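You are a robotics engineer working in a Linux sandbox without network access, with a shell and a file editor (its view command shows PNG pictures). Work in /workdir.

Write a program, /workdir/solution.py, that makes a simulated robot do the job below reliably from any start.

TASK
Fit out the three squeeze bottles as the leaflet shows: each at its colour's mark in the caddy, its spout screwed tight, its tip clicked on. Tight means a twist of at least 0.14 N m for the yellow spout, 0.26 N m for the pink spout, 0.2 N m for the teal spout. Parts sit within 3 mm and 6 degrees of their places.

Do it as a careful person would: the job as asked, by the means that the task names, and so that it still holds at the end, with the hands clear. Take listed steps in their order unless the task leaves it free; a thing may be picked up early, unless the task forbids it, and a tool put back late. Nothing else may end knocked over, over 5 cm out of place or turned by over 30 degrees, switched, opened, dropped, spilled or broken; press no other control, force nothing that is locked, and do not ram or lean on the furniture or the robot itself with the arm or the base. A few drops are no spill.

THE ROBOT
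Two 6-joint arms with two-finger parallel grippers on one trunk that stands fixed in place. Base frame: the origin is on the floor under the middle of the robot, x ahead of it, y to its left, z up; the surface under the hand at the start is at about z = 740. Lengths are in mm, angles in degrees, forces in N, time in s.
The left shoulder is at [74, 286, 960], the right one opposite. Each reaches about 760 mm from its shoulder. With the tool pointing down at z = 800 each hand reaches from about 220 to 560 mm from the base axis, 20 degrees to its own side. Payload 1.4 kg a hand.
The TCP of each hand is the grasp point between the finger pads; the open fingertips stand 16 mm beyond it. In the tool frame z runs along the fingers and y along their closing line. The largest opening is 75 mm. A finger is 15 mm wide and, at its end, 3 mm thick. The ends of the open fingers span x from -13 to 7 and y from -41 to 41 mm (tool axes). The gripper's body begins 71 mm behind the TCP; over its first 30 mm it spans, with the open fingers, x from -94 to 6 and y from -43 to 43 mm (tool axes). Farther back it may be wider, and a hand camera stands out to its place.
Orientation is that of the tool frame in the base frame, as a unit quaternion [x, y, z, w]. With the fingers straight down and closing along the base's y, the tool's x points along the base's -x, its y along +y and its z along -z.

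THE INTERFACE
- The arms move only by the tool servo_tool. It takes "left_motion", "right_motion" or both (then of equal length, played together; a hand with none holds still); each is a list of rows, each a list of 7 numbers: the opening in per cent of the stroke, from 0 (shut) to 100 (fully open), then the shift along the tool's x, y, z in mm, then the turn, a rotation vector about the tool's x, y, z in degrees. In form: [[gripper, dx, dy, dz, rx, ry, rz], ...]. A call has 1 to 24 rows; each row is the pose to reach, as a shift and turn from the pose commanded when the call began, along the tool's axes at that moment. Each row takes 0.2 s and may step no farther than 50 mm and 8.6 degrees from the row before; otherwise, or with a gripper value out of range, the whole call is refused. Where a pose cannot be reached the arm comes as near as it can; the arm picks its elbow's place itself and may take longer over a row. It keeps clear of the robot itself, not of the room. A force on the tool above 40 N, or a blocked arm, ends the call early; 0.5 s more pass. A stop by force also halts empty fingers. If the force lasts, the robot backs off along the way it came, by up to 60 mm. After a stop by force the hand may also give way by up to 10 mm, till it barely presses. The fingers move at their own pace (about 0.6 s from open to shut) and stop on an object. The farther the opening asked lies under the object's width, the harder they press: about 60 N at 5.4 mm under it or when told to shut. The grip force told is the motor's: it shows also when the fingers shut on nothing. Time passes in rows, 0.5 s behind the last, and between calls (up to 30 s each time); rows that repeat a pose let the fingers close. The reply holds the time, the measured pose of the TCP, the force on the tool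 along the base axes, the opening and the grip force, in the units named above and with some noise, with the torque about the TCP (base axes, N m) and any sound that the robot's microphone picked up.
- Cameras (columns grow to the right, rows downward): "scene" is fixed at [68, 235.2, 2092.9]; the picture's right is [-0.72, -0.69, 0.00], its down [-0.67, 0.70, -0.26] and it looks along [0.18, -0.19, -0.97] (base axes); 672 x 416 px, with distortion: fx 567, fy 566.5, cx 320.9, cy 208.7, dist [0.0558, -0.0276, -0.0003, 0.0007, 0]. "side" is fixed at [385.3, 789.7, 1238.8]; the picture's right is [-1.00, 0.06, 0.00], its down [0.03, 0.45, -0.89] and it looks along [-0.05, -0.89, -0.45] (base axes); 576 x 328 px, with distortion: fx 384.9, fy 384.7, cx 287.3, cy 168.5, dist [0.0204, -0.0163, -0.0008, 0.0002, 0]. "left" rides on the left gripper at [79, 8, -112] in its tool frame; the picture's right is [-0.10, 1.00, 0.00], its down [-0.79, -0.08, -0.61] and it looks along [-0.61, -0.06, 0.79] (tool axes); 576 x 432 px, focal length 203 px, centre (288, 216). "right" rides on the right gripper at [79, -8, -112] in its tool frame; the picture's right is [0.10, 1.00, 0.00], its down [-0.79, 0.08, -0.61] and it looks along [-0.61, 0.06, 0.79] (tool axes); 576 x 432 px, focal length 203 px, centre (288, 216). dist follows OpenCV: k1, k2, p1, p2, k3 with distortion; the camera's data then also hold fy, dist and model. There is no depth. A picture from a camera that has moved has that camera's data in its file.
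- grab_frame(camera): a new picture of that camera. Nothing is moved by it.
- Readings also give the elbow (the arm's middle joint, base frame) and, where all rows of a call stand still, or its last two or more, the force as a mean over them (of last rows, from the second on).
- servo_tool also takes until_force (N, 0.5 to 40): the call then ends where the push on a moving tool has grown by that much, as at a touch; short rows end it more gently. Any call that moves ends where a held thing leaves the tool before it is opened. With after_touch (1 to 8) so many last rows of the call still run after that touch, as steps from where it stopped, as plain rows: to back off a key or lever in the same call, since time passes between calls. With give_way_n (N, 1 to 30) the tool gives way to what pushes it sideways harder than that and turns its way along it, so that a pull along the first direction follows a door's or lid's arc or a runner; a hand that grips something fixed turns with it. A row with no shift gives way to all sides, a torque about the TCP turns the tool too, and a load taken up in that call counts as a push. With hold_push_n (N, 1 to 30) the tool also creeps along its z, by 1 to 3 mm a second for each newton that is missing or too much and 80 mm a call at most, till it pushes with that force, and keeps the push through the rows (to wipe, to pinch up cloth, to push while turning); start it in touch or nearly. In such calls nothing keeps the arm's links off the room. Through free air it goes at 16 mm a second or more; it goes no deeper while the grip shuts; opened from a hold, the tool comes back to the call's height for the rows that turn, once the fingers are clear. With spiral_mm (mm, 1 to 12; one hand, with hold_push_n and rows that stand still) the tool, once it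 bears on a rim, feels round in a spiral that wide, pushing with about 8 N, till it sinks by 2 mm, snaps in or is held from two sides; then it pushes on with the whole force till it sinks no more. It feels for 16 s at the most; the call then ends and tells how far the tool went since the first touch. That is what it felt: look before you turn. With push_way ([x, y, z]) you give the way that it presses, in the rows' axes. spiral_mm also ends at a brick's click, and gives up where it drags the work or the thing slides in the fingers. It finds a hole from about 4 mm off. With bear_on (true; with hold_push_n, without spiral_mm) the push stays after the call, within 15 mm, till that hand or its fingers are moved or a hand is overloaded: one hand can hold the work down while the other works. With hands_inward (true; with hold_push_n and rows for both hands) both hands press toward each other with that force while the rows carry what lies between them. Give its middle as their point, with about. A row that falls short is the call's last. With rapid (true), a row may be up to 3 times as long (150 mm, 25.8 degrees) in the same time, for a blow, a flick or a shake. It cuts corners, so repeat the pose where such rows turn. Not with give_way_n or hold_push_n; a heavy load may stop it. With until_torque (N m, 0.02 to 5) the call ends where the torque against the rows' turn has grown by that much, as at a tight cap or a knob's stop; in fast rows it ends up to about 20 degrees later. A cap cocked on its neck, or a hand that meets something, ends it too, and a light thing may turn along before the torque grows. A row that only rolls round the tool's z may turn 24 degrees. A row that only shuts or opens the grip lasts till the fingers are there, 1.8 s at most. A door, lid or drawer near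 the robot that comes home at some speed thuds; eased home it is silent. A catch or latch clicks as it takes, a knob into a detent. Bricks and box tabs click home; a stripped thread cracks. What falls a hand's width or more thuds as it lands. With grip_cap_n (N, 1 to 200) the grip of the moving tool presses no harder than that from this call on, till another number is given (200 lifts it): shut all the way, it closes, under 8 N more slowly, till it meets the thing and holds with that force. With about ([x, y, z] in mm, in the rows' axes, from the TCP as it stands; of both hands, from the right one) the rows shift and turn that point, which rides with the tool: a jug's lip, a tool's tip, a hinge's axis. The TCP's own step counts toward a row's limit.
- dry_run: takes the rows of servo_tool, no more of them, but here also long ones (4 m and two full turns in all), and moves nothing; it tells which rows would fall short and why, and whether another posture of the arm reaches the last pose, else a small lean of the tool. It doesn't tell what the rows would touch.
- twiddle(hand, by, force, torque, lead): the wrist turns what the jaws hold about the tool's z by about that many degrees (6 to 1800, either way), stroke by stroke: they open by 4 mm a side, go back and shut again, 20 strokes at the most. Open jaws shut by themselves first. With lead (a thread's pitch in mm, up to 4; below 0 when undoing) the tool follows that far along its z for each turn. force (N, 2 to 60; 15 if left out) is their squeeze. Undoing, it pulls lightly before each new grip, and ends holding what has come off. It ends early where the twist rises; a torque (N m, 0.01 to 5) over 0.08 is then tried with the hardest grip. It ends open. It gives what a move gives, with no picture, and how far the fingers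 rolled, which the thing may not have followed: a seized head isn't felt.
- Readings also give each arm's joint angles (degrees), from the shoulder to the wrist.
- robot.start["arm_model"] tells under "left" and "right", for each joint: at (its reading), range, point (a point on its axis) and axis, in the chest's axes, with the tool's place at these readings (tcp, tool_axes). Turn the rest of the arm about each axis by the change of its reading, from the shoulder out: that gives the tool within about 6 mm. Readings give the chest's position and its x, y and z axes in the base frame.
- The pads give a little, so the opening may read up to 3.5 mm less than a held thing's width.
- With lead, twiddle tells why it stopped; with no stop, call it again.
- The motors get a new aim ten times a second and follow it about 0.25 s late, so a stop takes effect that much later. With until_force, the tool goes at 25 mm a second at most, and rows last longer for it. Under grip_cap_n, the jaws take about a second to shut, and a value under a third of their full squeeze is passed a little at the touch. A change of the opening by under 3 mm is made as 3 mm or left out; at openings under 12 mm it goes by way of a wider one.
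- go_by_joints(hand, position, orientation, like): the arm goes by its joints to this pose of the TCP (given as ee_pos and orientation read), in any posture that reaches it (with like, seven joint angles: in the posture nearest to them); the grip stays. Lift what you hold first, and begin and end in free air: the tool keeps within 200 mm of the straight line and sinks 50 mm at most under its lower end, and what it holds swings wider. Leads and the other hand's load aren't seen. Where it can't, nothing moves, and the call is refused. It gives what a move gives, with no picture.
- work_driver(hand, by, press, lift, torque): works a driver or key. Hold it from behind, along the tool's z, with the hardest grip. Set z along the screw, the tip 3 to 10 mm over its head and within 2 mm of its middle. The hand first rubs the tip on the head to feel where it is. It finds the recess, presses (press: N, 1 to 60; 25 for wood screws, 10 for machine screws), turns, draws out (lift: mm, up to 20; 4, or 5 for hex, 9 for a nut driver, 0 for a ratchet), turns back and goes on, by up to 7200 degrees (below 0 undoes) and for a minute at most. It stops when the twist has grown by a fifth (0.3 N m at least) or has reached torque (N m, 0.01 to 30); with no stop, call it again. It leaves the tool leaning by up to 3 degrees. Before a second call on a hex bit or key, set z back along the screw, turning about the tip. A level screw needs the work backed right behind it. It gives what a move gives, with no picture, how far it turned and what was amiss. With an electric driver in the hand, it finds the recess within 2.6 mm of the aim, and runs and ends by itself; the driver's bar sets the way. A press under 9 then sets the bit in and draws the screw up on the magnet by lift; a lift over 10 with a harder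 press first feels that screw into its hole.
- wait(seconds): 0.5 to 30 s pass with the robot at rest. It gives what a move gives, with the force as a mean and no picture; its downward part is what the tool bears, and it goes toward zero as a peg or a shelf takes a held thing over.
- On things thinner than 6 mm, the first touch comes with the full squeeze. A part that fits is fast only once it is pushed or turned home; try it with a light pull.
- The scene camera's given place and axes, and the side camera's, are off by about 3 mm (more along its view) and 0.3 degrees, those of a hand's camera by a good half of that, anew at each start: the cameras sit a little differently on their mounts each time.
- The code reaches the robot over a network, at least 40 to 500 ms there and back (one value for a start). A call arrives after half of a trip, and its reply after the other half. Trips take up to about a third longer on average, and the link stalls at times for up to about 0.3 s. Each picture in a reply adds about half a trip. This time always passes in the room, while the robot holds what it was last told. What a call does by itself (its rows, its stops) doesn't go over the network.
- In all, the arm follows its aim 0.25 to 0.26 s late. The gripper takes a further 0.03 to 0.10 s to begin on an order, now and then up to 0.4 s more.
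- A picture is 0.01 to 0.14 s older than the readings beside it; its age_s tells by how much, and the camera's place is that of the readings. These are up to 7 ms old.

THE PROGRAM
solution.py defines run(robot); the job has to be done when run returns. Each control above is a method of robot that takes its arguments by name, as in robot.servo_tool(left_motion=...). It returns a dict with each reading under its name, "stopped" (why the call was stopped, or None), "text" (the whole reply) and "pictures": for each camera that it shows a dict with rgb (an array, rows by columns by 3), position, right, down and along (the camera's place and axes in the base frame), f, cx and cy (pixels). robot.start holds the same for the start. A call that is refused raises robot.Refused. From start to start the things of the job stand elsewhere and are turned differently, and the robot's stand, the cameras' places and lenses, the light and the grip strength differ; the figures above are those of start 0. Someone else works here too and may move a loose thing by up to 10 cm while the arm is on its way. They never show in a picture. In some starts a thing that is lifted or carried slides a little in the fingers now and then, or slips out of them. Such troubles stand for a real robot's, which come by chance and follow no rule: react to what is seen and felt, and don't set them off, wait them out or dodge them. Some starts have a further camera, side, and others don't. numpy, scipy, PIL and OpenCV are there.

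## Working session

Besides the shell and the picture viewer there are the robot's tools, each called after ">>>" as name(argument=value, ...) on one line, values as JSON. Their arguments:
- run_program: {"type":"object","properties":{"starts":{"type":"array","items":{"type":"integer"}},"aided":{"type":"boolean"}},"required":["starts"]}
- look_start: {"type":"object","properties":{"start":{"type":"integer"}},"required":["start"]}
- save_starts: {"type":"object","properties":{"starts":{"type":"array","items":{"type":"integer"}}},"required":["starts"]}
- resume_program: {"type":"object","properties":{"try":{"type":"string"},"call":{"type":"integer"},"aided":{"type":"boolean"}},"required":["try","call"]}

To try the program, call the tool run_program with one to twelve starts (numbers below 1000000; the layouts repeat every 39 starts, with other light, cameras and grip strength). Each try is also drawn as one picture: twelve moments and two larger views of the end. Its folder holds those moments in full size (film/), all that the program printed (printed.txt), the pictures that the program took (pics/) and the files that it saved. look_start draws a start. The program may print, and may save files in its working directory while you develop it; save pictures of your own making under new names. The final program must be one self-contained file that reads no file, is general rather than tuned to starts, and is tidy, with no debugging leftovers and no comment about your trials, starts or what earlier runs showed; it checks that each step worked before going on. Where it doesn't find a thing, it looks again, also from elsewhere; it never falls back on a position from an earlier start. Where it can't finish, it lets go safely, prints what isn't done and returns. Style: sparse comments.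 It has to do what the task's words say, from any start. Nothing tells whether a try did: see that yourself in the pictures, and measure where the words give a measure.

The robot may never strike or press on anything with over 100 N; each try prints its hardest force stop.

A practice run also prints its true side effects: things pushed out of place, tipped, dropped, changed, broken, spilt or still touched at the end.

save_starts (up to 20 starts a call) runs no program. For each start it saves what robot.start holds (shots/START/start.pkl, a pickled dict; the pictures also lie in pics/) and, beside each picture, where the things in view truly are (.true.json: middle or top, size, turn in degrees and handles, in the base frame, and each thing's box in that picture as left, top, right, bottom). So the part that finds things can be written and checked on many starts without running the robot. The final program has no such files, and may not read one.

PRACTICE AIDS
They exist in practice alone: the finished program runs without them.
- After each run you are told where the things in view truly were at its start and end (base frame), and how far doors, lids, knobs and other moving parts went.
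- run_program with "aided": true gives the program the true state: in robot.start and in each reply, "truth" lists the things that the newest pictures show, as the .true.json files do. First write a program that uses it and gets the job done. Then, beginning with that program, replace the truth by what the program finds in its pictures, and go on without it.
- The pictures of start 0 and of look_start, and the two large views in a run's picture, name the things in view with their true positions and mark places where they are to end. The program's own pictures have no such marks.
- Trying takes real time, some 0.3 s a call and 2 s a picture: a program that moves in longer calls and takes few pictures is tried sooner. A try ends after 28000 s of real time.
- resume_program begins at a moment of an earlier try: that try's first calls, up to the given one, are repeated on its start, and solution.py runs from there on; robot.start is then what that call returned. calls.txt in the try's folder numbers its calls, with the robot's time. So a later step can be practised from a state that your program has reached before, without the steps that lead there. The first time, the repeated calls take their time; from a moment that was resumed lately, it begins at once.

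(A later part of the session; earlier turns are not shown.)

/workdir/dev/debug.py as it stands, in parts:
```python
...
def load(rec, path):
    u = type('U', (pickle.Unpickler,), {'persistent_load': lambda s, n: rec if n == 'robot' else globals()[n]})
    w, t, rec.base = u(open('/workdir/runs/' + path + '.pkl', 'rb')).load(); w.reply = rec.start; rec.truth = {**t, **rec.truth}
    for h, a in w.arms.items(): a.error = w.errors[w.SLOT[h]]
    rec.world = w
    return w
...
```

```bash
cd /workdir/dev; cat src/i*.py src/j*.py
```

```text
# ---------------------------------------------------------------- planning the work at the caddy

SPOUT_HOME, TIP_HOME = 92.0, 30.0
TURNING_GRIP, TURNING_OPENING = (10, 0, 9), 46.0
HOLDS, HOLD_OPENING, HOLD_APPROACH = [(-62, (58, 0, 10)), (-70, (68, 0, 10))], 56.0, 45.0
CADDY_OPENING, CADDY_PAD, CADDY_LIFT = 38.0, np.array([-2.0, 0, 10]), 32.0
Stroke = collections.namedtuple('Stroke', 'cost grasp start span')
Pairing = collections.namedtuple('Pairing', 'cost grasp heading stroke')


def plumb(part):
    return pose(np.eye(3), part.T[:3, 3])


def best_stroke(world, arm, spout, beside=None):
    """The headings through which a hand can best turn a spout clockwise, or None."""
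    best = None
    for lean in (0, 8, 16, 26, 36):
        if best and lean / 20 + 60 / 110 > best.cost:
            break
        grasp = Grasp(arm, SPOUT, lean, TURNING_GRIP)
        radial = bearing(spout.T[:3, 3] - arm_base(arm.hand))
        headings = radial + np.arange(110, -111, -10)
        tools = [grasp.tool(plumb(spout), heading) for heading in headings]
        rooms = [room_at(world, arm, (T, backed(T, HANDLING[SPOUT].approach)), (spout, world.under(spout)),
                         TURNING_OPENING, 3.0, beside) for T in tools]
        for first, last in itertools.combinations(range(len(tools)), 2):
            room, span = min(rooms[first:last + 1]), headings[first] - headings[last]
            if room > ROOM and 20 <= span <= 110:
                cost = lean / 20 + 60 / span + 12 / min(room, 30) + abs(first + last - len(tools)) / 200
                if not best or cost < best.cost:
                    best = Stroke(cost, grasp, headings[first], span)
    return best


def best_pairing(world, colour):
    """How one hand can best hold a bottle while the other turns its spout, or None."""
    bottle, options = world.parts[colour, BOTTLE], []
    for arm in world.arms.values():
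        holds = []
        for (lean, grip), heading in itertools.product(HOLDS, range(0, 360, 5)):
            grasp = Grasp(arm, BOTTLE, lean, grip)
            T = grasp.tool(plumb(bottle), heading)
            room = room_at(world, arm, (T, backed(T, HOLD_APPROACH)), (bottle,), HOLD_OPENING, 4.0)
            if room > ROOM - 1:
                holds.append((8 / min(room, 16) + 5 / leeway(arm.solve(T)), grasp, heading, arm.solve(T)))
        tried = []
        for cost, grasp, heading, a in sorted(holds, key=lambda hold: hold[0]):
            if len(tried) < 4 and all(abs(heading - other) > 10 for other in tried):
                tried.append(heading)
                stroke = best_stroke(world, world.other(arm), world.parts[colour, SPOUT], arm.body(a, 2 * BOTTLE.radius))
                if stroke:
                    options.append(Pairing(cost + stroke.cost, grasp, heading, stroke))
    return min(options, key=lambda pairing: pairing.cost, default=None)


def imagined(world, C, shape):
    """The scene with the caddy at C, with all parts up to this kind in their places, and nothing loose."""
    scene = copy.copy(world)
    scene.places = dict(world.places, caddy=C)
    scene.parts = {key: Part(*key) for key in world.parts}
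    for colour in HOLES:
        foot = seat_of(scene, scene.parts[colour, BOTTLE])
        for kind, height in list(zip(HANDLING, (0, SPOUT_HOME, SPOUT_HOME + TIP_HOME)))[:list(HANDLING).index(shape) + 1]:
            scene.parts[colour, kind].T = lifted(foot, height)
    return scene


def steadiness(world, C):
    """How far the caddy's outer holes would lie inside the board's edges."""
    holes = local(world.places['board'], apply(C, np.outer(list(HOLES.values()), [1, 0, 0])))
    return (BOARD_HALF - np.abs(holes))[:, :2].min()


class Station:
    """A place for the caddy at which both hands can work on every bottle."""

    def __init__(self, world, C):
        self.C, self.reached, self.cost = C, C is world.places['caddy'], 0.0
        self.scenes = {shape: imagined(world, C, shape) for shape in HANDLING}
        self.swept = apply(C, Caddy.cloud)
        for colour in HOLES:
            pairing = best_pairing(self.scenes[SPOUT], colour)
            if not pairing:
                self.cost = np.inf
                break
            self.cost += pairing.cost / len(HOLES)
            T = pairing.grasp.tool(plumb(self.scenes[SPOUT].parts[colour, BOTTLE]), pairing.heading)
            P = np.vstack([apply(backed(T, mm), hand_points(pairing.grasp.arm.hand, HOLD_OPENING)) for mm in (0, HOLD_APPROACH)])
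            self.swept = np.vstack([self.swept, P[P[:, 2] < C[2, 3] + 20]])

    def reserved(self):
        standing = [apply(part.T, part.shape.cloud[::3]) for part in self.scenes[SPOUT].parts.values() if part.T is not None]
        return np.vstack([self.swept * [1, 1, 0] + UP * BOARD_TOP] + standing)

    def planner(self, part):
        """A planner for the time when it is this part's turn."""
        scene = self.scenes[part.shape]
        return Planner(scene, scene.parts[part.colour, part.shape])

    def covers(self, part):
        return box_distance(apply(part.T, part.shape.cloud), self.C, CADDY_HALF + UP * 20).min() < 6

    def in_the_way(self, part):
        """Tells whether a loose part lies where the holding hand will be, or could hardly be taken in its turn."""
        if part.shape is TIP and part.shape.distance(local(part.T, self.swept)).min() < 8:
            return True
        ways = set()
        for move in self.planner(part).picks(part.T, 7.0):
            ways.add((move.grasp.arm, move.grasp.lean))
            if len(ways) == 3:
                return False
        return True


def caddy_grasps():
    """Tool poses in the caddy's axes: one finger in the middle hole, the other outside it or in the next one."""
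    top = CADDY_HALF[2] - 6
    wall, web = (CADDY_HALF[1] + HOLE_RADIUS) / 2 - 1.5, HOLES['teal'] / 2
    for side, flip, lean in itertools.product((1, -1), (0, 180), (0, 12, 24, 36)):
        for point, heading in (([0, side * wall, top], flip), ([side * web, 0, top], flip + 90)):
            yield lean, pose(attitude(heading, lean), point) @ pose(np.eye(3), -CADDY_PAD)


def best_carry(world, C, but=()):
    """The cost, arm, grasp and end pose of the best way to carry the caddy to C, either way round; or None."""
    options = []
    for arm, (lean, G) in itertools.product(world.arms.values(), caddy_grasps()):
        start = world.places['caddy']
        for end in (C, C @ pose(rz(np.pi), [0, 0, 0])):
            tools = start @ G, end @ G
            room = min(room_at(world, arm, (T, backed(T, 35), lifted(T, CADDY_LIFT + 8)), ('caddy', *but), CADDY_OPENING, 4.0)
                       for T in tools)
            if room > ROOM + 2:
                turn = norm(rotvec(end[:3, :3] @ start[:3, :3].T))
                options.append((lean / 24 + 12 / room + turn / 2 + sum(10 / leeway(arm.solve(T)) for T in tools), arm, G, end))
    return min(options, key=lambda o: o[0], default=None)


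def choose_station(world):
    """The caddy's place as it is if that will do, else one where its row runs toward the gap between the arms."""
    now, candidates = world.places['caddy'], []
    if world.fitted() or angle(now[:3, 2], UP) < 2 and steadiness(world, now) > 10:
        station = Station(world, now)
        if world.fitted() or station.cost < 7:
            return station
    clouds = [apply(part.T, part.shape.cloud[::3]) for part in world.loose()]
    for side, x, y, slant in itertools.product((1, -1), range(290, 500, 10), range(-20, 131, 15), (15, 22, 30, 70)):
        C = pose(rz(rad(side * slant)), [x, side * y, BOARD_TOP + CADDY_HALF[2]])
        footing = steadiness(world, C)
        if footing > 14 and box_distance(apply(C, Caddy.cloud), world.places['leaflet'] @ SHEET, SHEET_HALF).min() > 20:
            crowd = sum(np.interp(box_distance(P, C, CADDY_HALF).min(), [10, 25, 60], [1, 0.5, 0]) for P in clouds)
            handy = ((x - 370) / 70) ** 2 + ((y - 45) / 60) ** 2 + min(((slant - 22) / 15) ** 2, 2)
            candidates.append((crowd + handy + 25 / min(footing, 30) + norm(C[:2, 3] - now[:2, 3]) / 200, C))
    tried, found = [], []
    for cost, C in sorted(candidates, key=lambda c: c[0]):
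        if len(found) == 3 or len(tried) == 20:
            break
        if all(norm(C[:2, 3] - other[:2, 3]) + 2 * angle(C[:3, 0], other[:3, 0]) > 28 for other in tried):
            tried.append(C)
            station = Station(world, C)
            covered = [part for part in world.loose() if station.covers(part)]
            movable = all(any(Planner(world, part).picks(part.T, CLEARANCES[-1])) and part.moves < 4 for part in covered)
            carry = station.cost < np.inf and movable and best_carry(world, C, covered)
            note('station', C[:2, 3], bearing(C[:3, 0]), cost, station.cost, carry and carry[0])
            if carry:
                found.append((cost + station.cost + carry[0] / 2, station))
    if not found:
        raise Trouble('no place for the caddy lets both hands work')
    return min(found, key=lambda f: f[0])[1]


# ---------------------------------------------------------------- taking and setting down

def go(world, arm, T):
    """Brings a hand to a pose; the other one makes way if it must."""
    a, other = arm.solve(T), world.other(arm)
    if leeway(a) < 0:
        raise Trouble(f'the {arm.hand} hand does not reach')
    if norm(other.tool()[:3, 3] - T[:3, 3]) < 330:
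        other.park()
    arm.travel(a)


def view(world, part, point, headings, leans):
    """A picture of a point on a part from close by, looking along the first heading that is free; or None."""
    options = []
    for (rank, heading), lean, arm in itertools.product(enumerate(headings), leans, world.arms.values()):
        T = pose(attitude(heading, lean), point) @ pose(np.eye(3), [14, 0, -36])
        a = arm.solve(T)
        if not arm.engaged and leeway(a) > 4:
            options.append((rank / 2 + leans.index(lean) / 2 + norm(a - arm.joints) / 3, arm, T))
    for _, arm, T in sorted(options, key=lambda o: o[0]):
        sight = np.linspace(point, apply(T, arm.camera[:3, 3]), 30)[3:]
        if world.gap(arm, arm.solve(T), opening=60) > 9 and world.distance(sight, (part,)).min() > 5:
            arm.opening = 60.0
            go(world, arm, T)
            return world.look(arm)
    return None


def measure_loose(world, shot, part, reaches=(7, 4, 2.5, 1.5, 1.5)):
    old = part.T
    if showing(shot, part, old)[0] < 0.25:
        return
    T, share = fit_part(part, old, [shot], world.resting(part, old, 5, world.rest_tilt(part, old)), reaches, 0.1)
    note('loose', part, share, np.array(showing(shot, part, T)), T[:3, 3] - old[:3, 3], angle(T[:3, 2], old[:3, 2]))
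    if share < 0.2 or share < 0.4 and showing(shot, part, T)[1] < 0.35:
        part.forget()
        raise Trouble(f'the {part} is not where it was')
    part.T = T


def squared(G, height):
    """A part's pose in the tool's axes, as the closed fingers force it: midway between them and along their faces."""
    axis = unit(G[:3, 2] * [1, 0, 1])
    return pose(rot(cross(G[:3, 2], axis)) @ G[:3, :3], apply(G, UP * height) * [1, 0, 1] - height * axis)


def measure_held(world, shot):
    """Measures how the part sits in the fingers, where it may have slid or swung."""
    arm = shot.arm
    part, tool = arm.held, shot.T @ inv(arm.camera)
    grip = UP * HANDLING[part.shape].grips[0][0]
    before = squared(arm.grasp, grip[2])
    point = apply(before, grip)
    sight = unit((point - arm.camera[:3, 3]) * [1, 0, 1])

    def fitted(swing, mm, reaches):
        expected = moved(before, rad([0, 0, 0, 0, swing, 0]), point)

        def prior(T):
            G = inv(tool) @ T
            shift, turn = apply(G, grip) - point, G[:3, 2] - expected[:3, 2]
            return np.r_[shift / [mm, 0.6, mm], shift @ sight / (mm / 8), turn / rad([2 * mm, 0.5, 2 * mm])]

        T, share = fit_part(part, tool @ expected, [shot], prior, reaches, 0.05)
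        return overlap(shot, part, T) + share / 10 - abs(swing) / 2000 - mm / 150, T

    fits = [fitted(0, 1.5, (3, 2, 1.5, 1.5))] + [fitted(swing, 4.0, (7, 4, 2.5, 1.5, 1.5)) for swing in SWINGS]
    score, T = max(fits, key=lambda fit: fit[0])
    G = inv(tool) @ T
    note('held', part, score, fits[0][0], apply(G, grip) - point, np.degrees(cross(before[:3, 2], G[:3, 2])))
    arm.grasp, part.T = G, arm.tool() @ G


SWINGS = 0, -10, 10, -22, 22, -35, 35, -50, 50


def as_held(arm):
    """The grasp that a hand has in fact."""
    axis, height = arm.grasp[:3, 2], HANDLING[arm.held.shape].grips[0][0]
    x, _, z = apply(arm.grasp, UP * height)
    return Grasp(arm, arm.held.shape, -np.degrees(np.arctan2(axis[0], -axis[2])), (height, x, z))


def darkness(shot, part, end):
    """How much darker the middle of a tip's end is than the ring around it, from 0 to 1."""
    face = apply(part.T, np.vstack([circle(8) * 1.5, circle(16) * 5]) + UP * end)
    values = shot.sample(shot.project(face)).max(1)
    return 1 - values[:8].mean() / np.percentile(values[8:], 70)


def find_open_end(world, tip):
    """Looks at a tip's ends; the open one has a dark hole."""
    evidence = 0.0
    for end, sign in sorted([(0, -1), (TIP.length, 1)], key=lambda e: e[1] * (tip.axis[0] - 3 * tip.axis[2])):
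        if sign * tip.axis[2] < -0.5 or abs(evidence) > 0.12:
            continue
        headings = range(0, 360, 30) if on_end(tip.T) else bearing(-sign * tip.axis) + np.array([0, 20, -20, 35, -35])
        shot = view(world, tip, tip.point(end), headings, (-10, 0, -20) if sign * tip.axis[2] > 0.5 else (22, 10, 34))
        if shot:
            measure_loose(world, shot, tip)
            evidence -= sign * (darkness(shot, tip, end) - 0.25)
            note('end', tip, end, darkness(shot, tip, end), tip.tilt, snapshot(shot, tip.point(end)))
    if evidence < 0:
        tip.T = tip.T @ pose(ry(np.pi), UP * TIP.length)
    tip.ends_known = True


def close_in(world, arm, sight, point, approach):
    """Brings the open fingers onto a thing; sight takes a picture and gives the tool's pose for the grip."""
    go(world, arm, backed(sight(None), approach))
    tool = sight(world.look(arm))
    if norm(cross(tool[:3, 3] - arm.tool()[:3, 3], tool[:3, 2])) > 4:
        arm.line(backed(tool, approach), 8)
        tool = sight(world.look(arm))
    arm.line(backed(tool, 14), 8)
    tool = sight(world.look(arm))
    arm.settle(backed(tool, 14), 1.5, point, tool[:3, 2], 0.3, tries=2)
    arm.line(tool, 5)
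    return arm.settle(tool, 0.9, point, tries=4)


def take(world, part, grasp, tool):
    arm, how, on_part = grasp.arm, HANDLING[part.shape], inv(part.T) @ tool

    def room(clear, shift):
        return room_at(world, arm, [part.T @ shifted(on_part, shift * on_part[:3, 1])], (part,), grasp.width + 2 * clear, 0.5)

    clear, shift = max(itertools.product((3, 5, 8, 11), (0, 1.5, -1.5, 3, -3)),
                       key=lambda o: min(room(*o), ROOM) + min(o[0] - abs(o[1]), 3) / 2 + o[0] / 50 - abs(o[1]) / 20)
    arm.opening, least = min(grasp.width + 2 * clear, 75), min(room(clear, shift) - 2, 0.5)

    def sight(shot):
        if shot:
            measure_loose(world, shot, part)
            if room(clear, shift) < least:
                raise Shifted(f'the {part} lies otherwise than it seemed')
        return part.T @ shifted(on_part, shift * on_part[:3, 1])

    miss = close_in(world, arm, sight, grasp.point, how.approach)
    before = inv(arm.tool()) @ part.T
    width = arm.grip(0, grip_cap_n=how.squeeze)
    note('gripped', part, miss, width, arm.reading('gripper_force'))
    if not grasp.width - 5 < width < grasp.width + 3:
        arm.release(grasp.width + 2 * clear, how.approach)
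        part.forget()
        raise Trouble(f'the grip missed the {part}')
    arm.held, arm.grasp = part, squared(before, grasp.height)
    arm.line(lifted(arm.tool(), 25), 8, partly=True)
    measure_held(world, world.look(arm))


def tool_for(arm, goal, near):
    """The tool's pose, close to a planned one, that brings the held part's foot and axis to the goal."""
    T = near @ arm.grasp
    return pose(rot(cross(T[:3, 2], goal[:3, 2])) @ T[:3, :3], goal[:3, 3]) @ inv(arm.grasp)


def grounded(world, arm, tool):
    """A tool's pose, raised or lowered till the held thing or the hand just meets the ground."""
    P = apply(tool, np.vstack([apply(arm.grasp, arm.held.shape.cloud), hand_points(arm.hand, arm.width + 8)]))
    return lifted(tool, -(P[:, 2] - world.floor(P)).min())


def set_down(world, grasp, tool):
    arm, part = grasp.arm, grasp.arm.held
    planned = tool @ inv(grasp.on_part)
    go(world, arm, lifted(tool, 22))
    measure_held(world, world.look(arm))
    corrected = grounded(world, arm, tool_for(arm, planned, tool))
    tool = corrected if room_at(world, arm, [corrected], (part, 'floor'), arm.width + 8, 1.0) > 2 else grounded(world, arm, tool)
    arm.line(tool, 5)
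    miss = arm.settle(tool, 1.0, grasp.point, tries=3)
    note('down', part, miss, apply(part.T, part.shape.cloud)[:, 2].min(), part.tilt)
    releases = HANDLING[part.shape].releases
    rest = min(releases, key=lambda rest: np.abs(np.subtract(releases[rest], part.tilt)).min())
    arm.held, part.T = None, laid(world, part.shape, part.middle[:2], direction(rest, bearing(part.axis)))
    arm.release(grasp.width + 9, HANDLING[part.shape].approach)
    measure_loose(world, world.look(arm), part, (12, 8, 4, 2.5, 1.5))


def move_caddy(world, arm, G, end):
    arm.opening = CADDY_OPENING
    miss = close_in(world, arm, lambda shot: world.places['caddy'] @ G, CADDY_PAD, 35)
    width = arm.grip(0, grip_cap_n=50)
    note('caddy gripped', miss, width)
    if not 9 < width < 30:
        arm.release(CADDY_OPENING, 35)
        raise Trouble('the grip missed the caddy')
    arm.held, arm.grasp, world.places['caddy'] = Part('', Caddy), inv(G), None
    try:
        arm.line(lifted(arm.tool(), CADDY_LIFT), 6, partly=True)
        go(world, arm, lifted(end @ G, CADDY_LIFT))
        world.look(arm)
        arm.line(lifted(end @ G, 8), 6)
        arm.settle(lifted(end @ G, 8), 2.0, CADDY_PAD, tries=2)
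    finally:
        lower_caddy(world, arm)
    shot = world.look(arm, reach=12)
    note('caddy moved', shot.found, world.places['caddy'][:3, 3] - end[:3, 3], bearing(world.places['caddy'][:3, 0]) - bearing(end[:3, 0]))


def lower_caddy(world, arm):
    try:
        if arm.width > 5:
            arm.line(lifted(grounded(world, arm, arm.tool()), -2), 4, partly=True)
            arm.bear(2, 3, 0)
            note('caddy down', arm.held.T[:3, 3], arm.reading('wrist_force'))
    finally:
        T, arm.held = arm.held.T, None
        foot = world.floor(T[None, :3, 3])[0]
        world.set_place('caddy', pose(rz(rad(bearing(T[:3, 0]))), [*T[:2, 3], foot + CADDY_HALF[2]]), np.array([6, 6, 0, 0, 0, rad(5)]))
        arm.release(CADDY_OPENING, 40)
```

```bash
cd /workdir/dev; cat src/k*.py src/l*.py; cat e5.py e6.py; cat ed.py n.sh
```

```text
# ---------------------------------------------------------------- fitting

ASIDES = [(0, 0), (0, 0), (1.3, 0), (-1.3, 0), (0, 1.2), (0, -1.2), (2.6, 0), (-2.6, 0)]


def fit_upright(part, shot, mm):
    """Fits a part that stands upright at a known height, about so many millimetres from where it is taken to be."""
    return fit_part(part, part.T, [shot], lambda T: np.r_[(T[:3, 3] - part.T[:3, 3]) / [mm, mm, 0.1], T[:2, 2] / 0.004],
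                    (2.5 * mm, 3, 2, 1.5), 0.1)


def measure_fitted(world, shot, colour):
    """Measures where a bottle stands in its hole; what is on it goes along."""
    stack = [part for part in (world.parts[colour, shape] for shape in HANDLING) if part.on_caddy is not None]
    for part in stack[:2]:
        old = part.T
        if showing(shot, part, old)[0] < 0.25:
            continue
        T, share = fit_upright(part, shot, 2)
        note('fitted', part, share, np.array(showing(shot, part, T)), T[:3, 3] - old[:3, 3])
        if share > 0.2 and norm((T[:3, 3] - seat_of(world, part)[:3, 3])[:2]) < 4:
            for each in stack[stack.index(part):]:
                world.fix(each, shifted(each.T, (T[:3, 3] - old[:3, 3]) * [1, 1, 0]))
            world.note_solids(shot)


def lookouts(world, holder, tool):
    """Two postures of the free arm from which its camera sees the held part and the one under it from different sides."""
    arm, part, found = world.other(holder), holder.held, []
    bodies = [holder.body(), holder.body(holder.solve(tool))]
    ways = sorted((far / 200 + slope / 60 + abs(skew) / 150 + dip / 200, far, slope, skew, dip)
                  for far, slope, skew, dip in itertools.product((160, 200, 250), (15, 28, 42), (0, 20, -20, 38, -38), (0, 18)))
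    for heading in range(0, 360, 15):
        for cost, far, slope, skew, dip in ways:
            R = attitude(heading + skew, 52 - slope + dip)
            T = pose(R, part.point(0) - far * direction(90 + slope, heading) - R @ arm.camera[:3, 3])
            a = arm.solve(T)
            if leeway(a) > 4 and all(world.gap(arm, a, opening=75, beside=body) > 16 for body in bodies):
                shot = world.foresee(arm, T)
                seen = min(in_view(shot, each, *outline(shot, each.shape, each.T)[:2]).mean() for each in (part, world.under(part)))
                if seen > 0.25:
                    found.append((cost + 0.5 / seen, heading, a))
                    break
    pairs = [(p[0] + q[0] + 2 / (abs(np.sin(rad(p[1] - q[1]))) + 0.01) + norm(p[2] - q[2]) / 4, p, q)
             for p, q in itertools.combinations(found, 2)]
    for cost, p, q in sorted(pairs, key=lambda pair: pair[0])[:6]:
        if arm.route(arm.joints, p[2], 7) and arm.route(p[2], q[2], 7):
            note('lookouts', cost, p[:2], q[:2], [f[1] for f in found], desc(arm.tool(p[2])), desc(arm.tool(q[2])))
            return [p[2], q[2]]
    return []


def measure_over(world, holder, postures):
    """Measures the held part against the one under it, in pictures of both hands."""
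    part, arm = holder.held, world.other(holder)
    under, shots = world.under(part), [world.look(holder)]
    measure_held(world, shots[0])
    for a in sorted(postures, key=lambda a: norm(a - arm.joints)):
        if np.abs(a - arm.joints).max() > rad(5):
            arm.opening = 75.0
            arm.travel(a)
        shots.append(world.look(arm))
    for shot in shots:
        sight = unit(under.middle - shot.eye)
        T, share = fit_part(under, under.T, [shot], lambda T: np.r_[(T[:3, 3] - under.T[:3, 3]) @ np.c_[np.eye(3) / 3, sight / 0.3],
                                                                    T[:2, 2] / 0.004], (6, 4, 2, 1.5), 0.05)
        note('  under', share, T[:3, 3] - under.T[:3, 3])
        shot.T = shifted(shot.T, under.T[:3, 3] - T[:3, 3])
        world.note_solids(shot)
    old = part.T
    T, share = fit_part(part, old, shots, lambda T: np.r_[(T[:3, 3] - old[:3, 3]) / 3, (T[:3, 2] - old[:3, 2]) / 0.06],
                        (6, 4, 2.5, 1.5, 1.5), [1.0] + [0.05] * len(postures) if postures else 0.05)
    note('  over', share, T[:3, 3] - old[:3, 3], angle(T[:3, 2], old[:3, 2]), 'tilt', angle(T[:3, 2], UP), T[:3, 3] - under.T[:3, 3], truth(part), truth(under), 'call', len(REC[0].log))
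    if share > 0.2:
        holder.grasp, part.T = inv(holder.tool()) @ T, T
    world.last_shots = [s.T for s in shots]


def at_rim(arm, tool, seat, slant, out, depth):
    """The tool's pose with the held part slanted toward the arm's side, so far out and with its low edge so deep."""
    side = unit(cross(UP, seat[:3, 3] - arm_base(arm.hand))) * np.sign(slant)
    height = HANDLING[arm.held.shape].entry + SPOUT_BORE * np.sin(rad(abs(slant))) - depth
    return tool_for(arm, pose(rot(cross(UP, side) * rad(abs(slant))), seat[:3, 3] + side * out + UP * height), tool)


def best_slant(world, arm, tool):
    """A spout has little play on its neck: it is hooked over it at a slant, where the arm can do that."""
    part, seat = arm.held, seat_of(world, arm.held)
    for size in (16, 11) if part.shape is SPOUT else ():
        rooms = {slant: min(room_at(world, arm, [at_rim(arm, tool, seat, slant, out, depth) for out, depth in ((3, -9), (-4, 6))],
                                    (part, world.under(part)), arm.width, 3.0), 12)
                        + leeway(arm.solve(at_rim(arm, tool, seat, slant, 0, 0))) / 10 for slant in (size, -size)}
        if max(rooms.values()) > 3:
            return max(rooms, key=rooms.get)
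    return 0


def nudge(arm, joint, way, mm):
    """Moves the held part's foot so far along a way by one joint alone, which friction cannot lead astray."""
    step = np.eye(6)[joint] * mm / (arm.levers(arm.joints, arm.grasp[:3, 3])[:3, joint] @ way)
    arm.follow([arm.joints + step * share for share in np.linspace(0, 1, int(abs(mm) / 2.5) + 2)[1:]], rest=2, learn=False)


def line_up(world, arm, tool, postures, slant, aside):
    """Brings the held part over the rim, so that the shoulder alone lowers it to where it goes in; gives that pose."""
    part = arm.held
    for _ in range(4):
        measure_over(world, arm, postures)
        foot, seat = arm.grasp[:3, 3], shifted(seat_of(world, part), [*aside, 0])
        goal = at_rim(arm, tool, seat, slant, 3, 2 if slant else 0)
        swing = unit(arm.levers(arm.joints, foot)[:3, 1])
        over = shifted(goal, swing * 7 / swing[2])
        off, askew = norm(apply(over, foot) - part.point(0)), angle(over[:3, :3] @ arm.grasp[:3, 2], part.axis)
        if askew > 2.5 or off > 6:
            arm.line(over, 5, partly=True)
        miss = arm.settle(over, 0.8 if slant else 0.4, foot, swing, 0.15)
        note('  off', off, askew, miss)
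        if off < (9 if slant else 4) and askew < 6 and miss < (1.3 if slant else 0.8):
            break
    return goal


def dip_onto(world, arm, tool, postures, slant, aside):
    """One try at putting the held part on; tells whether it went down."""
    part, entry = arm.held, HANDLING[arm.held.shape].entry
    goal = line_up(world, arm, tool, postures, slant, aside)
    seat = shifted(seat_of(world, part), [*aside, 0])
    above = lambda: part.T[2, 3] - seat[2, 3]
    rim = (goal @ arm.grasp)[2, 3] - seat[2, 3]
    if slant:
        for _ in range(3):
            if above() > rim:
                nudge(arm, 1, -UP, above() - rim + 1)
        note('  hooked', above() - rim, (part.T[:3, 3] - seat[:3, 3])[:2], truth(part), truth(world.under(part)))
        nudge(arm, 0, -unit(part.axis * [1, 1, 0]), 7)
        note('  swept', above() - rim, (part.T[:3, 3] - seat[:3, 3])[:2], truth(part), truth(world.under(part)))
        nudge(arm, 1, -UP, 3)
        arm.line(at_rim(arm, tool, seat, np.sign(slant) * 0.1, -1.5, entry + DEEPER), 2, partly=True)
    elif part.shape is BOTTLE:
        nudge(arm, 1, -UP, above() - rim + 3)
        arm.line(lifted(arm.tool(), 0.5 - above()), 4, partly=True)
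    else:
        nudge(arm, 1, -UP, above() + DEEPER)
    if 1.5 < above() < entry - 1 and DEEPER > 0:
        arm.bear(2, 3, 0)
    world.snap(arm) and note('put', part, 'slant', slant, 'left', above(), (part.T[:3, 3] - seat[:3, 3])[:2], truth(part), truth(world.under(part)))
    if above() < 0.45 * entry:
        return True
    arm.line(at_rim(arm, tool, seat, 0, 0, -7), 4, partly=True)
    return False


DEEPER = 1.0


def put_on(world, grasp, tool):
    """Puts the held part in its place, and tries again where it comes to rest on the rim."""
    arm, part = grasp.arm, grasp.arm.held
    go(world, arm, lifted(tool, HANDLING[part.shape].entry + 12))
    slant = best_slant(world, arm, tool)
    if slant:
        arm.line(at_rim(arm, tool, seat_of(world, part), slant, 3, -9), 5, partly=True)
    postures = [] if part.shape is BOTTLE else lookouts(world, arm, tool)
    if not any(dip_onto(world, arm, tool, postures, slant, aside) for aside in ASIDES):
        raise Trouble(f'the {part} does not go on')


def leave(world, grasp):
    """Lets go of a part that is in its place."""
    arm, part = grasp.arm, grasp.arm.held
    arm.held = None
    world.fix(part, seat_of(world, part))
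    arm.release(grasp.width + 9, HANDLING[part.shape].approach)
    shot = world.look(arm)
    measure_fitted(world, shot, part.colour)
    note('left', part, np.array(showing(shot, part, part.T)), truth(part))


def turned(arm, T, part, degrees):
    """Joint angles for turning the tool from T clockwise about a part's axis."""
    S = pose(np.eye(3), part.T[:3, 3] - T[:3, 1] * local(T, part.T[:3, 3])[1])
    path = [arm.solve(S @ pose(rz(-rad(d)), [0, 0, 0]) @ inv(S) @ T) for d in np.linspace(0, degrees, int(abs(degrees) / 7) + 2)]
    return list(itertools.takewhile(lambda a: leeway(a) > 0, path))


def reach_for(world, grasp, part, heading, opening, approach):
    """Brings the open fingers around a part that is in the caddy."""
    def sight(shot):
        if shot:
            measure_fitted(world, shot, part.colour)
        return grasp.tool(plumb(part), heading)

    grasp.arm.opening = opening
    return close_in(world, grasp.arm, sight, grasp.point, approach)


def grip_fitted(grasp, part, force):
    width = grasp.arm.grip(0, grip_cap_n=force)
    grasp.arm.steadies = part
    if not grasp.width - 5 < width < grasp.width + 3:
        raise Trouble(f'the grip missed the {part}')


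def turn_back(stroke, spout, heading):
    """Opens the fingers and turns them from a heading back to the stroke's start."""
    arm = stroke.grasp.arm
    arm.grip(TURNING_OPENING)
    tools = [stroke.grasp.tool(plumb(spout), h) for h in np.linspace(heading, stroke.start, int((stroke.start - heading) / 8) + 2)]
    arm.follow([a for a in map(arm.solve, tools[1:]) if leeway(a) > 0])
    return arm.settle(tools[-1], 1.5, stroke.grasp.point, tries=2)


def spin_on(world, spout):
    """Turns a spout down its thread; pressed into its hole, the bottle stays put till the spout seats."""
    stroke = min(filter(None, (best_stroke(world, arm, spout) for arm in world.arms.values())), key=lambda s: s.cost, default=None)
    if not stroke:
        raise Trouble(f'no hand can turn the {spout}')
    arm, bottle = stroke.grasp.arm, world.under(spout)
    note('stroke', arm.hand, stroke.grasp.lean, stroke.start, stroke.span)
    reach_for(world, stroke.grasp, spout, stroke.start, TURNING_OPENING, HANDLING[SPOUT].approach)
    while True:
        grip_fitted(stroke.grasp, spout, 45)
        path = turned(arm, arm.tool(), spout, stroke.span)
        arm.follow(path[:1] * 2 + path, rest=2, learn=False, press=np.minimum(np.arange(1, len(path) + 3) * 4, 10))
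        arm.bear(5, 0)
        spout.turn += stroke.span
        world.fix(spout, lifted(bottle.T, max(HANDLING[SPOUT].seat - spout.turn / 120, SPOUT_HOME)))
        note('spun', spout.turn, arm.width, apply(arm.tool(), stroke.grasp.point) - spout.point(stroke.grasp.height))
        if spout.turn >= THREAD:
            break
        turn_back(stroke, spout, stroke.start - stroke.span)
    arm.release(TURNING_OPENING, HANDLING[SPOUT].approach)
    measure_fitted(world, world.look(arm), spout.colour)
    note('spun on', truth(spout), truth(bottle))


THREAD = 500


def screw_tight(world, spout):
    if spout.turn < THREAD:
        spin_on(world, spout)
    tighten(world, spout)


def best_press(world, tip):
    """The grasp and tool's pose by which a tip is best pushed home, or None."""
    options = []
    for arm, lean in itertools.product(world.arms.values(), (0, 10, 20, 30, 40)):
        grasp = Grasp(arm, TIP, lean, PRESSING_GRIP)
        found = best_tool(world, grasp, tip, plumb(tip), range(0, 360, 10), 5, -6.0, 5.0)
        if found:
            options.append((found[0] + lean / 30, grasp, bearing(found[1][:3, 1]) - 90))
    return min(options, key=lambda o: o[0], default=None)


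PRESSING_GRIP = (12, 0, 9)


# ---------------------------------------------------------------- the job

def carry_out(planner, move, onward):
    world, part = planner.world, planner.part
    part.moves += 1
    part.failed.append(move.grasp)
    describe(world, part, move, move.last)
    take(world, part, move.grasp, move.pick)
    planned, move = move, planner.amended(move, as_held(move.grasp.arm), onward)
    if not move:
        raise Trouble(f'the {part} has swung in the fingers')
    if move is not planned: describe(world, part, move._replace(pick=planned.pick), move.last)
    if move.last:
        put_on(world, move.grasp, move.place)
        leave(world, move.grasp)
    else:
        set_down(world, move.grasp, move.place)
    part.failed.pop()


def clear_away(world, station):
    """Sets aside what is in the way at a station."""
    world.reserved = station.reserved()
    for part in world.loose() * 2:
        if part.moves < 4 and station.covers(part) or part.moves < 2 and station.in_the_way(part):
            if not part.ends_known:
                find_open_end(world, part)
            planner, onward = Planner(world, part), station.planner(part)
            move = planner.way_out(onward)
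            if move:
                carry_out(planner, move, onward)


def make_room(world):
    """Chooses where the caddy is worked at, clears what is in the way there and brings the caddy."""
    for _ in range(4):
        station = world.station = world.station or choose_station(world)
        clear_away(world, station)
        if station.reached:
            return
        world.station = None
        carry = not any(map(station.covers, world.loose())) and best_carry(world, station.C)
        if carry:
            move_caddy(world, *carry[1:])
    raise Trouble('the caddy cannot be brought to where both hands can work')


def advance(world, waiting):
    """Makes one move with one of these parts."""
    for part in sorted(waiting, key=lambda part: part.moves // 3):
        if part.T is None or part.moves > 8:
            continue
        if not part.ends_known:
            find_open_end(world, part)
        planner = Planner(world, part)
        move = planner.next_move()
        if move:
            return carry_out(planner, move, planner)
    raise Trouble(f'no way to take the {waiting[0]}')


def work(world):
    """Goes on with the job from where it stands, in the leaflet's order."""
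    if not world.marks_read:
        raise Trouble('the marks on the caddy cannot be read')
    make_room(world)
    for shape, finish in (BOTTLE, None), (SPOUT, screw_tight), (TIP, click_on):
        stage_mark(world, shape)
        while waiting := [part for part in world.parts.values() if part.shape is shape and not part.done]:
            placed = next((part for part in waiting if part.on_caddy is not None), None)
            if placed:
                finish and finish(world, placed)
                placed.done = True
                continue
            try:
                advance(world, waiting)
            except Shifted as trouble:
                note('SHIFTED', trouble)


def put_away(world, arm):
    """Sets down what a hand holds, at rest if there is a way, else as it lies in the fingers."""
    part = arm.held
    arm.line(lifted(arm.tool(), 20), 6, partly=True)
    move = Planner(world, part).detour([Move(0.0, as_held(arm))], None)
    if move:
        return set_down(world, move.grasp, move.place)
    for lean, spot, heading in itertools.product((0, 20, -20), free_spots(world, part, [arm.hand], 8), range(-90, 91, 30)):
        tool = grounded(world, arm, pose(attitude(heading, lean), np.r_[spot, TABLE]))
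        if room_at(world, arm, (tool, lifted(tool, 25)), (part, 'floor'), arm.width + 8) > ROOM:
            go(world, arm, lifted(tool, 25))
            arm.line(tool, 5)
            arm.held = None
            part.forget()
            return arm.release(arm.width + 10, 50)
    raise Trouble(f'no place to set the {part} down')


def let_go(world):
    """Frees both hands, the upper one first."""
    for arm in sorted(world.arms.values(), key=lambda arm: -arm.tool()[2, 3]):
        if arm.held and arm.grip(0) > 4:
            put_away(world, arm)
        elif arm.held or arm.steadies:
            if arm.held:
                arm.held.forget()
            arm.held = None
            arm.release(arm.width + 12, 45)
        elif world.gap(arm, arm.joints) < 15:
            arm.line(backed(arm.tool(), 40), 7, partly=True)


def run(robot):
    world = World(robot)
    for _ in range(ROUNDS):
        try:
            let_go(world)
            survey(world)
            if all(part.done for part in world.parts.values()):
                break
            work(world)
        except Trouble as trouble:
            print('Trouble:', trouble)
            trouble_mark(world, trouble)
    for step in (lambda: let_go(world)), *[arm.park for arm in world.arms.values()]:
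        try:
            step()
        except Trouble as trouble:
            print('Trouble:', trouble)
    undone = [str(part) for part in world.parts.values() if not part.done]
    print('Not done: ' + ', '.join(undone) if undone else 'All three bottles are fitted out.')
def tighten(w, s):
    c = s.colour; limit = {'pink': .45, 'teal': .38, 'yellow': 1.2}[c]; dump(w, 'spun_' + c)
    pr = best_pairing(w, c); b = w.parts[c, BOTTLE]; st = pr.stroke; H, T = pr.grasp.arm, st.grasp.arm
    note('PAIR', c, pr.cost, H.hand, pr.heading, pr.grasp.lean, st.grasp.lean, st.start, st.span)
    note('miss', reach_for(w, pr.grasp, b, pr.heading, HOLD_OPENING, HOLD_APPROACH)); grip_fitted(pr.grasp, b, 30)
    note('miss', reach_for(w, st.grasp, s, st.start, TURNING_OPENING, 48))
    def tell(tag):
        r = w.reply; lag = np.degrees(ik(T.hand, T.aim) - T.joints)
        head = (tag, 'Mz', r[T.hand + '_ft_torque'][2], r[H.hand + '_ft_torque'][2], 'lag', lag[[0, 4, 5]], 'hd %.1f %.1f' % (bearing(T.tool()[:3, 1]), bearing(H.tool()[:3, 1])), sounds(r) or '')
        w.snap(T); t = REC[0].truth; note(*head, *['%s %d t%d' % (np.array(t[n]['centre'], int), t[n]['yaw'], t[n]['tilt']) for n in (str(s), c + ' squeeze bottle')])
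        return abs(r[T.hand + '_ft_torque'][2]), sounds(r)
    for k in range(8):
        grip_fitted(st.grasp, s, 60); tell('grip'); done = False
        path = turned(T, T.tool(), s, st.span)
        for a in path[1:]:
            T.follow([a], rest=2, learn=False)
            m, snd = tell('step')
            if m > limit or snd: done = True; break
        T.bear(0); tell('relax')
        if done: break
        turn_back(st, s, st.start - st.span)
    T.release(46, 48); tell('off'); T.park(); H.release(HOLD_OPENING, HOLD_APPROACH)
def click_on(w, tip):
    dump(w, 'tip_' + tip.colour)
    _, grasp, heading = best_press(w, tip); arm = grasp.arm
    note('PRESS', arm.hand, grasp.lean, heading, reach_for(w, grasp, tip, heading, 24, 32), truth(tip), truth(w.under(tip)))
    grip_fitted(grasp, tip, 60); z0 = arm.tool()[:3, 3]
    for f in range(4, 41, 4):
        arm.bear(f - 2, f); r = w.reply; F = force(arm); w.snap(arm)
        note('press', f, arm.tool()[:3, 3] - z0, F.round(), arm.width, sounds(r), truth(tip), truth(w.under(tip)))
        if sounds(r): break
    arm.bear(f / 2, 0); arm.release(24, 32); w.look(arm); note('pressed', truth(tip), truth(w.under(tip)))
job = run
def run(robot):
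    rec = Recorder(robot)
    try: job(rec)
    except Exception: note(traceback.format_exc()[-700:])
    finally: rec.save(); save_notes()
ROUNDS = 5
def blanks(w, rec):
    for h, a in w.arms.items():
        if getattr(a, 'blank', None) is None:
            s = Shot(dict(rgb=np.zeros((432, 576, 3), np.uint8), right=[1, 0, 0], down=[0, 1, 0], along=[0, 0, 1], position=[0, 0, 0], f=203., cx=288, cy=216))
            s.T = a.camera; s.cover(hand_pieces(75), 6); a.blank = s
def job(rec):
    w = load(rec, PATH); blanks(w, rec)
    arm = next(a for a in w.arms.values() if a.held); part = arm.held; tool = arm.tool()
    tool = tool_for(arm, seat_of(w, part), tool)
    slant = best_slant(w, arm, tool)
    arm.line(at_rim(arm, tool, seat_of(w, part), slant, 3, -9), 5, partly=True)
    postures = lookouts(w, arm, tool)
    for aside in (0, 0), (2, 0), (-2, 0), (0, 2), (0, -2), (0, 0):
        note('TRIAL', aside)
        if dip_onto(w, arm, tool, postures, slant, aside):
            arm.line(at_rim(arm, tool, seat_of(w, part), 0, 0, -7), 4, partly=True)
DEEPER = -3.5
def run(robot):
    rec = Recorder(robot)
    try: job(rec)
    except Exception: note(traceback.format_exc()[-700:])
    finally: rec.save(); save_notes()
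PATH = '021_start16/c209'
def sub(p,a,b):
    p=p if '/' in p else '/workdir/dev/src/'+p
    s=open(p).read(); assert s.count(a)>=1,(p,a); open(p,'w').write(s.replace(a,b))
def between(p,a,b,new):
    """Replaces from the start of a up to (not including) b."""
    p=p if '/' in p else '/workdir/dev/src/'+p
    s=open(p).read(); i=s.index(a); j=s.index(b,i+1) if b else len(s); open(p,'w').write(s[:i]+new+s[j:])
#!/bin/bash
# n.sh RUN [from-pattern] [lines] ; X = further lines to leave out
f=/workdir/runs/$1/notes.txt
grep -v "^   cand\|^station\|^  File\|^    \|^Trace\|^  shares\|^  check\|^  caddy check\|^SURVEY\|^DUMP${X:+\|$X}" $f | sed 's/np.float64//g; s/np.int64//g; s/  */ /g; s/\[ /[/g; s/ \]/]/g; s/\.0,/,/g; s/\.0\]/]/g; s/\. / /g; s/\.\]/]/g; s/yellow /y/g; s/pink /p/g; s/teal /t/g' | if [ -n "$2" ]; then grep -m1 -A${3:-20} "$2"; else tail -n ${3:-12}; fi | cut -c1-${W:-170}
```

```bash
cd /workdir/runs; ls | tail -12; ls 024_start16 | head -30; ls 024_start16/pics | wc -l; awk '{print $2,$3}' 024_start16/calls.txt | cut -c1-60 | head -5; head -c 600 024_start16/calls.txt; python - <<'E'
import pickle,collections
L=pickle.load(open('024_start16/log.pkl','rb'))
print(collections.Counter((n,bool(not isinstance(r,str) and r.get('pictures'))) for n,k,r in L))
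print(sum(len(k.get('left_motion',k.get('right_motion',[]))) for n,k,r in L)*0.2, L[-1][2]['time_s'])
print(L[-1][2]['text'])
E
cat 024_start16/printed.txt | head -30
```

```text
021_start18
021_start2
021_start33
022_start16
023_start16
024_start0
024_start16
024_start18
024_start2
024_start3
024_start34
025_start16
bottle.pkl
calls.txt
film
film.png
log.pkl
notes.txt
pics
printed.txt
solution.py
spout.pkl
spun_pink.pkl
spun_yellow.pkl
622
0.2 s
0.3 s
4.0 s
6.0 s
6.0 s
1 0.2 s grab_frame
2 0.3 s grab_frame
3 4.0 s servo_tool
4 6.0 s servo_tool
5 6.0 s grab_frame
6 9.5 s servo_tool
7 9.6 s grab_frame
8 11.8 s servo_tool
9 11.9 s grab_frame
10 15.2 s servo_tool
11 15.2 s grab_frame
12 19.1 s servo_tool
13 19.1 s grab_frame
14 23.0 s servo_tool
15 27.2 s servo_tool
16 27.3 s grab_frame
17 30.8 s servo_tool
18 30.8 s grab_frame
19 33.1 s servo_tool
20 33.1 s grab_frame
21 36.4 s servo_tool
22 36.5 s grab_frame
23 40.3 s servo_tool
24 40.4 s grab_frame
25 70.5 s servo_tool
26 70.6 s grab_frame
27 72.5 s servo_tool
28 72.6 s grab_frame
29 74.0 s servo_tool
30 75.8Counter({('servo_tool', False): 692, ('grab_frame', True): 307, ('start', True): 1, ('go_by_joints', False): 1})
1114.2 1715.0
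time_s: 1715.0
left_ee_pos: [266.7, 479.1, 1040.1]
left_orientation: [-0.348, 0.932, 0.037, 0.089]
left_wrist_force: [1.9, 1.5, 1.9]
left_ft_torque: [0.05, 0.0, 0.02]
left_gripper_width: 48.5
left_gripper_force: 0.0
left_joint angles: [-40.7, 1.2, 0.0, 88.7, 79.0, 90.4, 0.2]
left_elbow: [79.0, 317.2, 1223.8]
right_ee_pos: [258.4, -469.5, 1037.4]
right_orientation: [0.347, 0.934, -0.03, 0.078]
right_wrist_force: [0.7, -0.3, 0.7]
right_ft_torque: [-0.01, -0.05, 0.01]
right_gripper_width: 42.4
right_gripper_force: 0.1
right_joint angles: [-40.4, -0.3, 0.0, 90.8, 79.9, 90.2, 0.2]
right_elbow: [73.9, -312.0, 1223.9]
left joints allow a turn about the tool's z of: [120.0, -120.0]
chest position: [0.0, -0.1, 960.1]
chest axes: [[1.0, 0.0, 0.0], [0.0, 1.0, 0.0], [0.0, 0.0, 1.0]]
Trouble: the yellow spout does not go on
Trouble: the right arm was stopped
Not found: pink spout, yellow spout
Trouble: the caddy is not where it was
Not found: pink spout, yellow spout
Trouble: the pink bottle is not where it was
Not found: pink spout, yellow spout
Trouble: the caddy is not where it was
Not done: pink bottle, yellow bottle, teal bottle, pink spout, yellow spout, teal spout, pink tip, yellow tip, teal tip
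```

```bash
cd /workdir/dev; for s in 16 18 2 0 34 3; do echo == $s; grep -h "TROUBLE\|DUMP" ../runs/024_start$s/notes.txt | cut -c1-130; stat -c '%y' ../runs/024_start$s/log.pkl; tail -1 ../runs/024_start$s/calls.txt | cut -c1-50; ls ../runs/024_start$s/pics | wc -l; done
```

```text
== 16
DUMP bottle call 46 t 97.80
DUMP spout call 148 t 255.70
DUMP spun_pink call 288 t 506.60
TROUBLE the yellow spout does not go on call 575 carry_out
DUMP spun_yellow call 746 t 1240.10
TROUBLE the right arm was stopped call 836 tighten
TROUBLE the caddy is not where it was call 893 _looking
TROUBLE the pink bottle is not where it was call 946 sight
TROUBLE the caddy is not where it was call 998 _looking
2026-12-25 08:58:15.977826735 +0000
1000 1715.0 s servo_tool
622
== 18
DUMP bottle call 73 t 153.50
TROUBLE a straight move is out of reach call 155 dip_onto
DUMP spout call 236 t 438.40
DUMP spun_pink call 319 t 619.00
TROUBLE the yellow spout is not where it was call 382 set_down
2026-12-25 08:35:11.513888910 +0000
494 973.9 s grab_frame
278
== 2
DUMP bottle call 65 t 147.20
DUMP spout call 192 t 351.70
DUMP spun_pink call 337 t 613.60
TROUBLE the caddy is not where it was call 419 _looking
DUMP spun_yellow call 575 t 1055.70
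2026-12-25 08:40:02.413875846 +0000
575 1055.8 s grab_frame
308
== 0
DUMP bottle call 39 t 96.30
DUMP spout call 141 t 279.30
DUMP spun_pink call 272 t 547.60
TROUBLE the yellow spout does not go on call 579 carry_out
TROUBLE the yellow spout does not go on call 934 carry_out
TROUBLE the caddy is not where it was call 1099 _looking
TROUBLE the marks on the caddy cannot be read call 1146 run
TROUBLE the marks on the caddy cannot be read call 1193 run
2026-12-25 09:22:15.317762096 +0000
1194 2340.3 s servo_tool
772
== 34
TROUBLE no place for the caddy lets both hands work call 24 make_room
TROUBLE no place for the caddy lets both hands work call 47 make_room
TROUBLE no place for the caddy lets both hands work call 70 make_room
TROUBLE no place for the caddy lets both hands work call 93 make_room
TROUBLE no place for the caddy lets both hands work call 116 make_room
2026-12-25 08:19:43.205930599 +0000
117 347.4 s servo_tool
128
== 3
TROUBLE the grip missed the yellow tip call 38 carry_out
TROUBLE the teal tip lies otherwise than it seemed call 72 close_in
DUMP bottle call 144 t 315.80
DUMP spout call 334 t 626.20
TROUBLE the caddy is not where it was call 364 _looking
DUMP spout call 389 t 735.50
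DUMP spun_pink call 618 t 1156.60
TROUBLE the caddy is not where it was call 670 _looking
TROUBLE the yellow spout does not go on call 1019 carry_out
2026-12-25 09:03:20.061813079 +0000
1033 1861.6 s servo_tool
628
```

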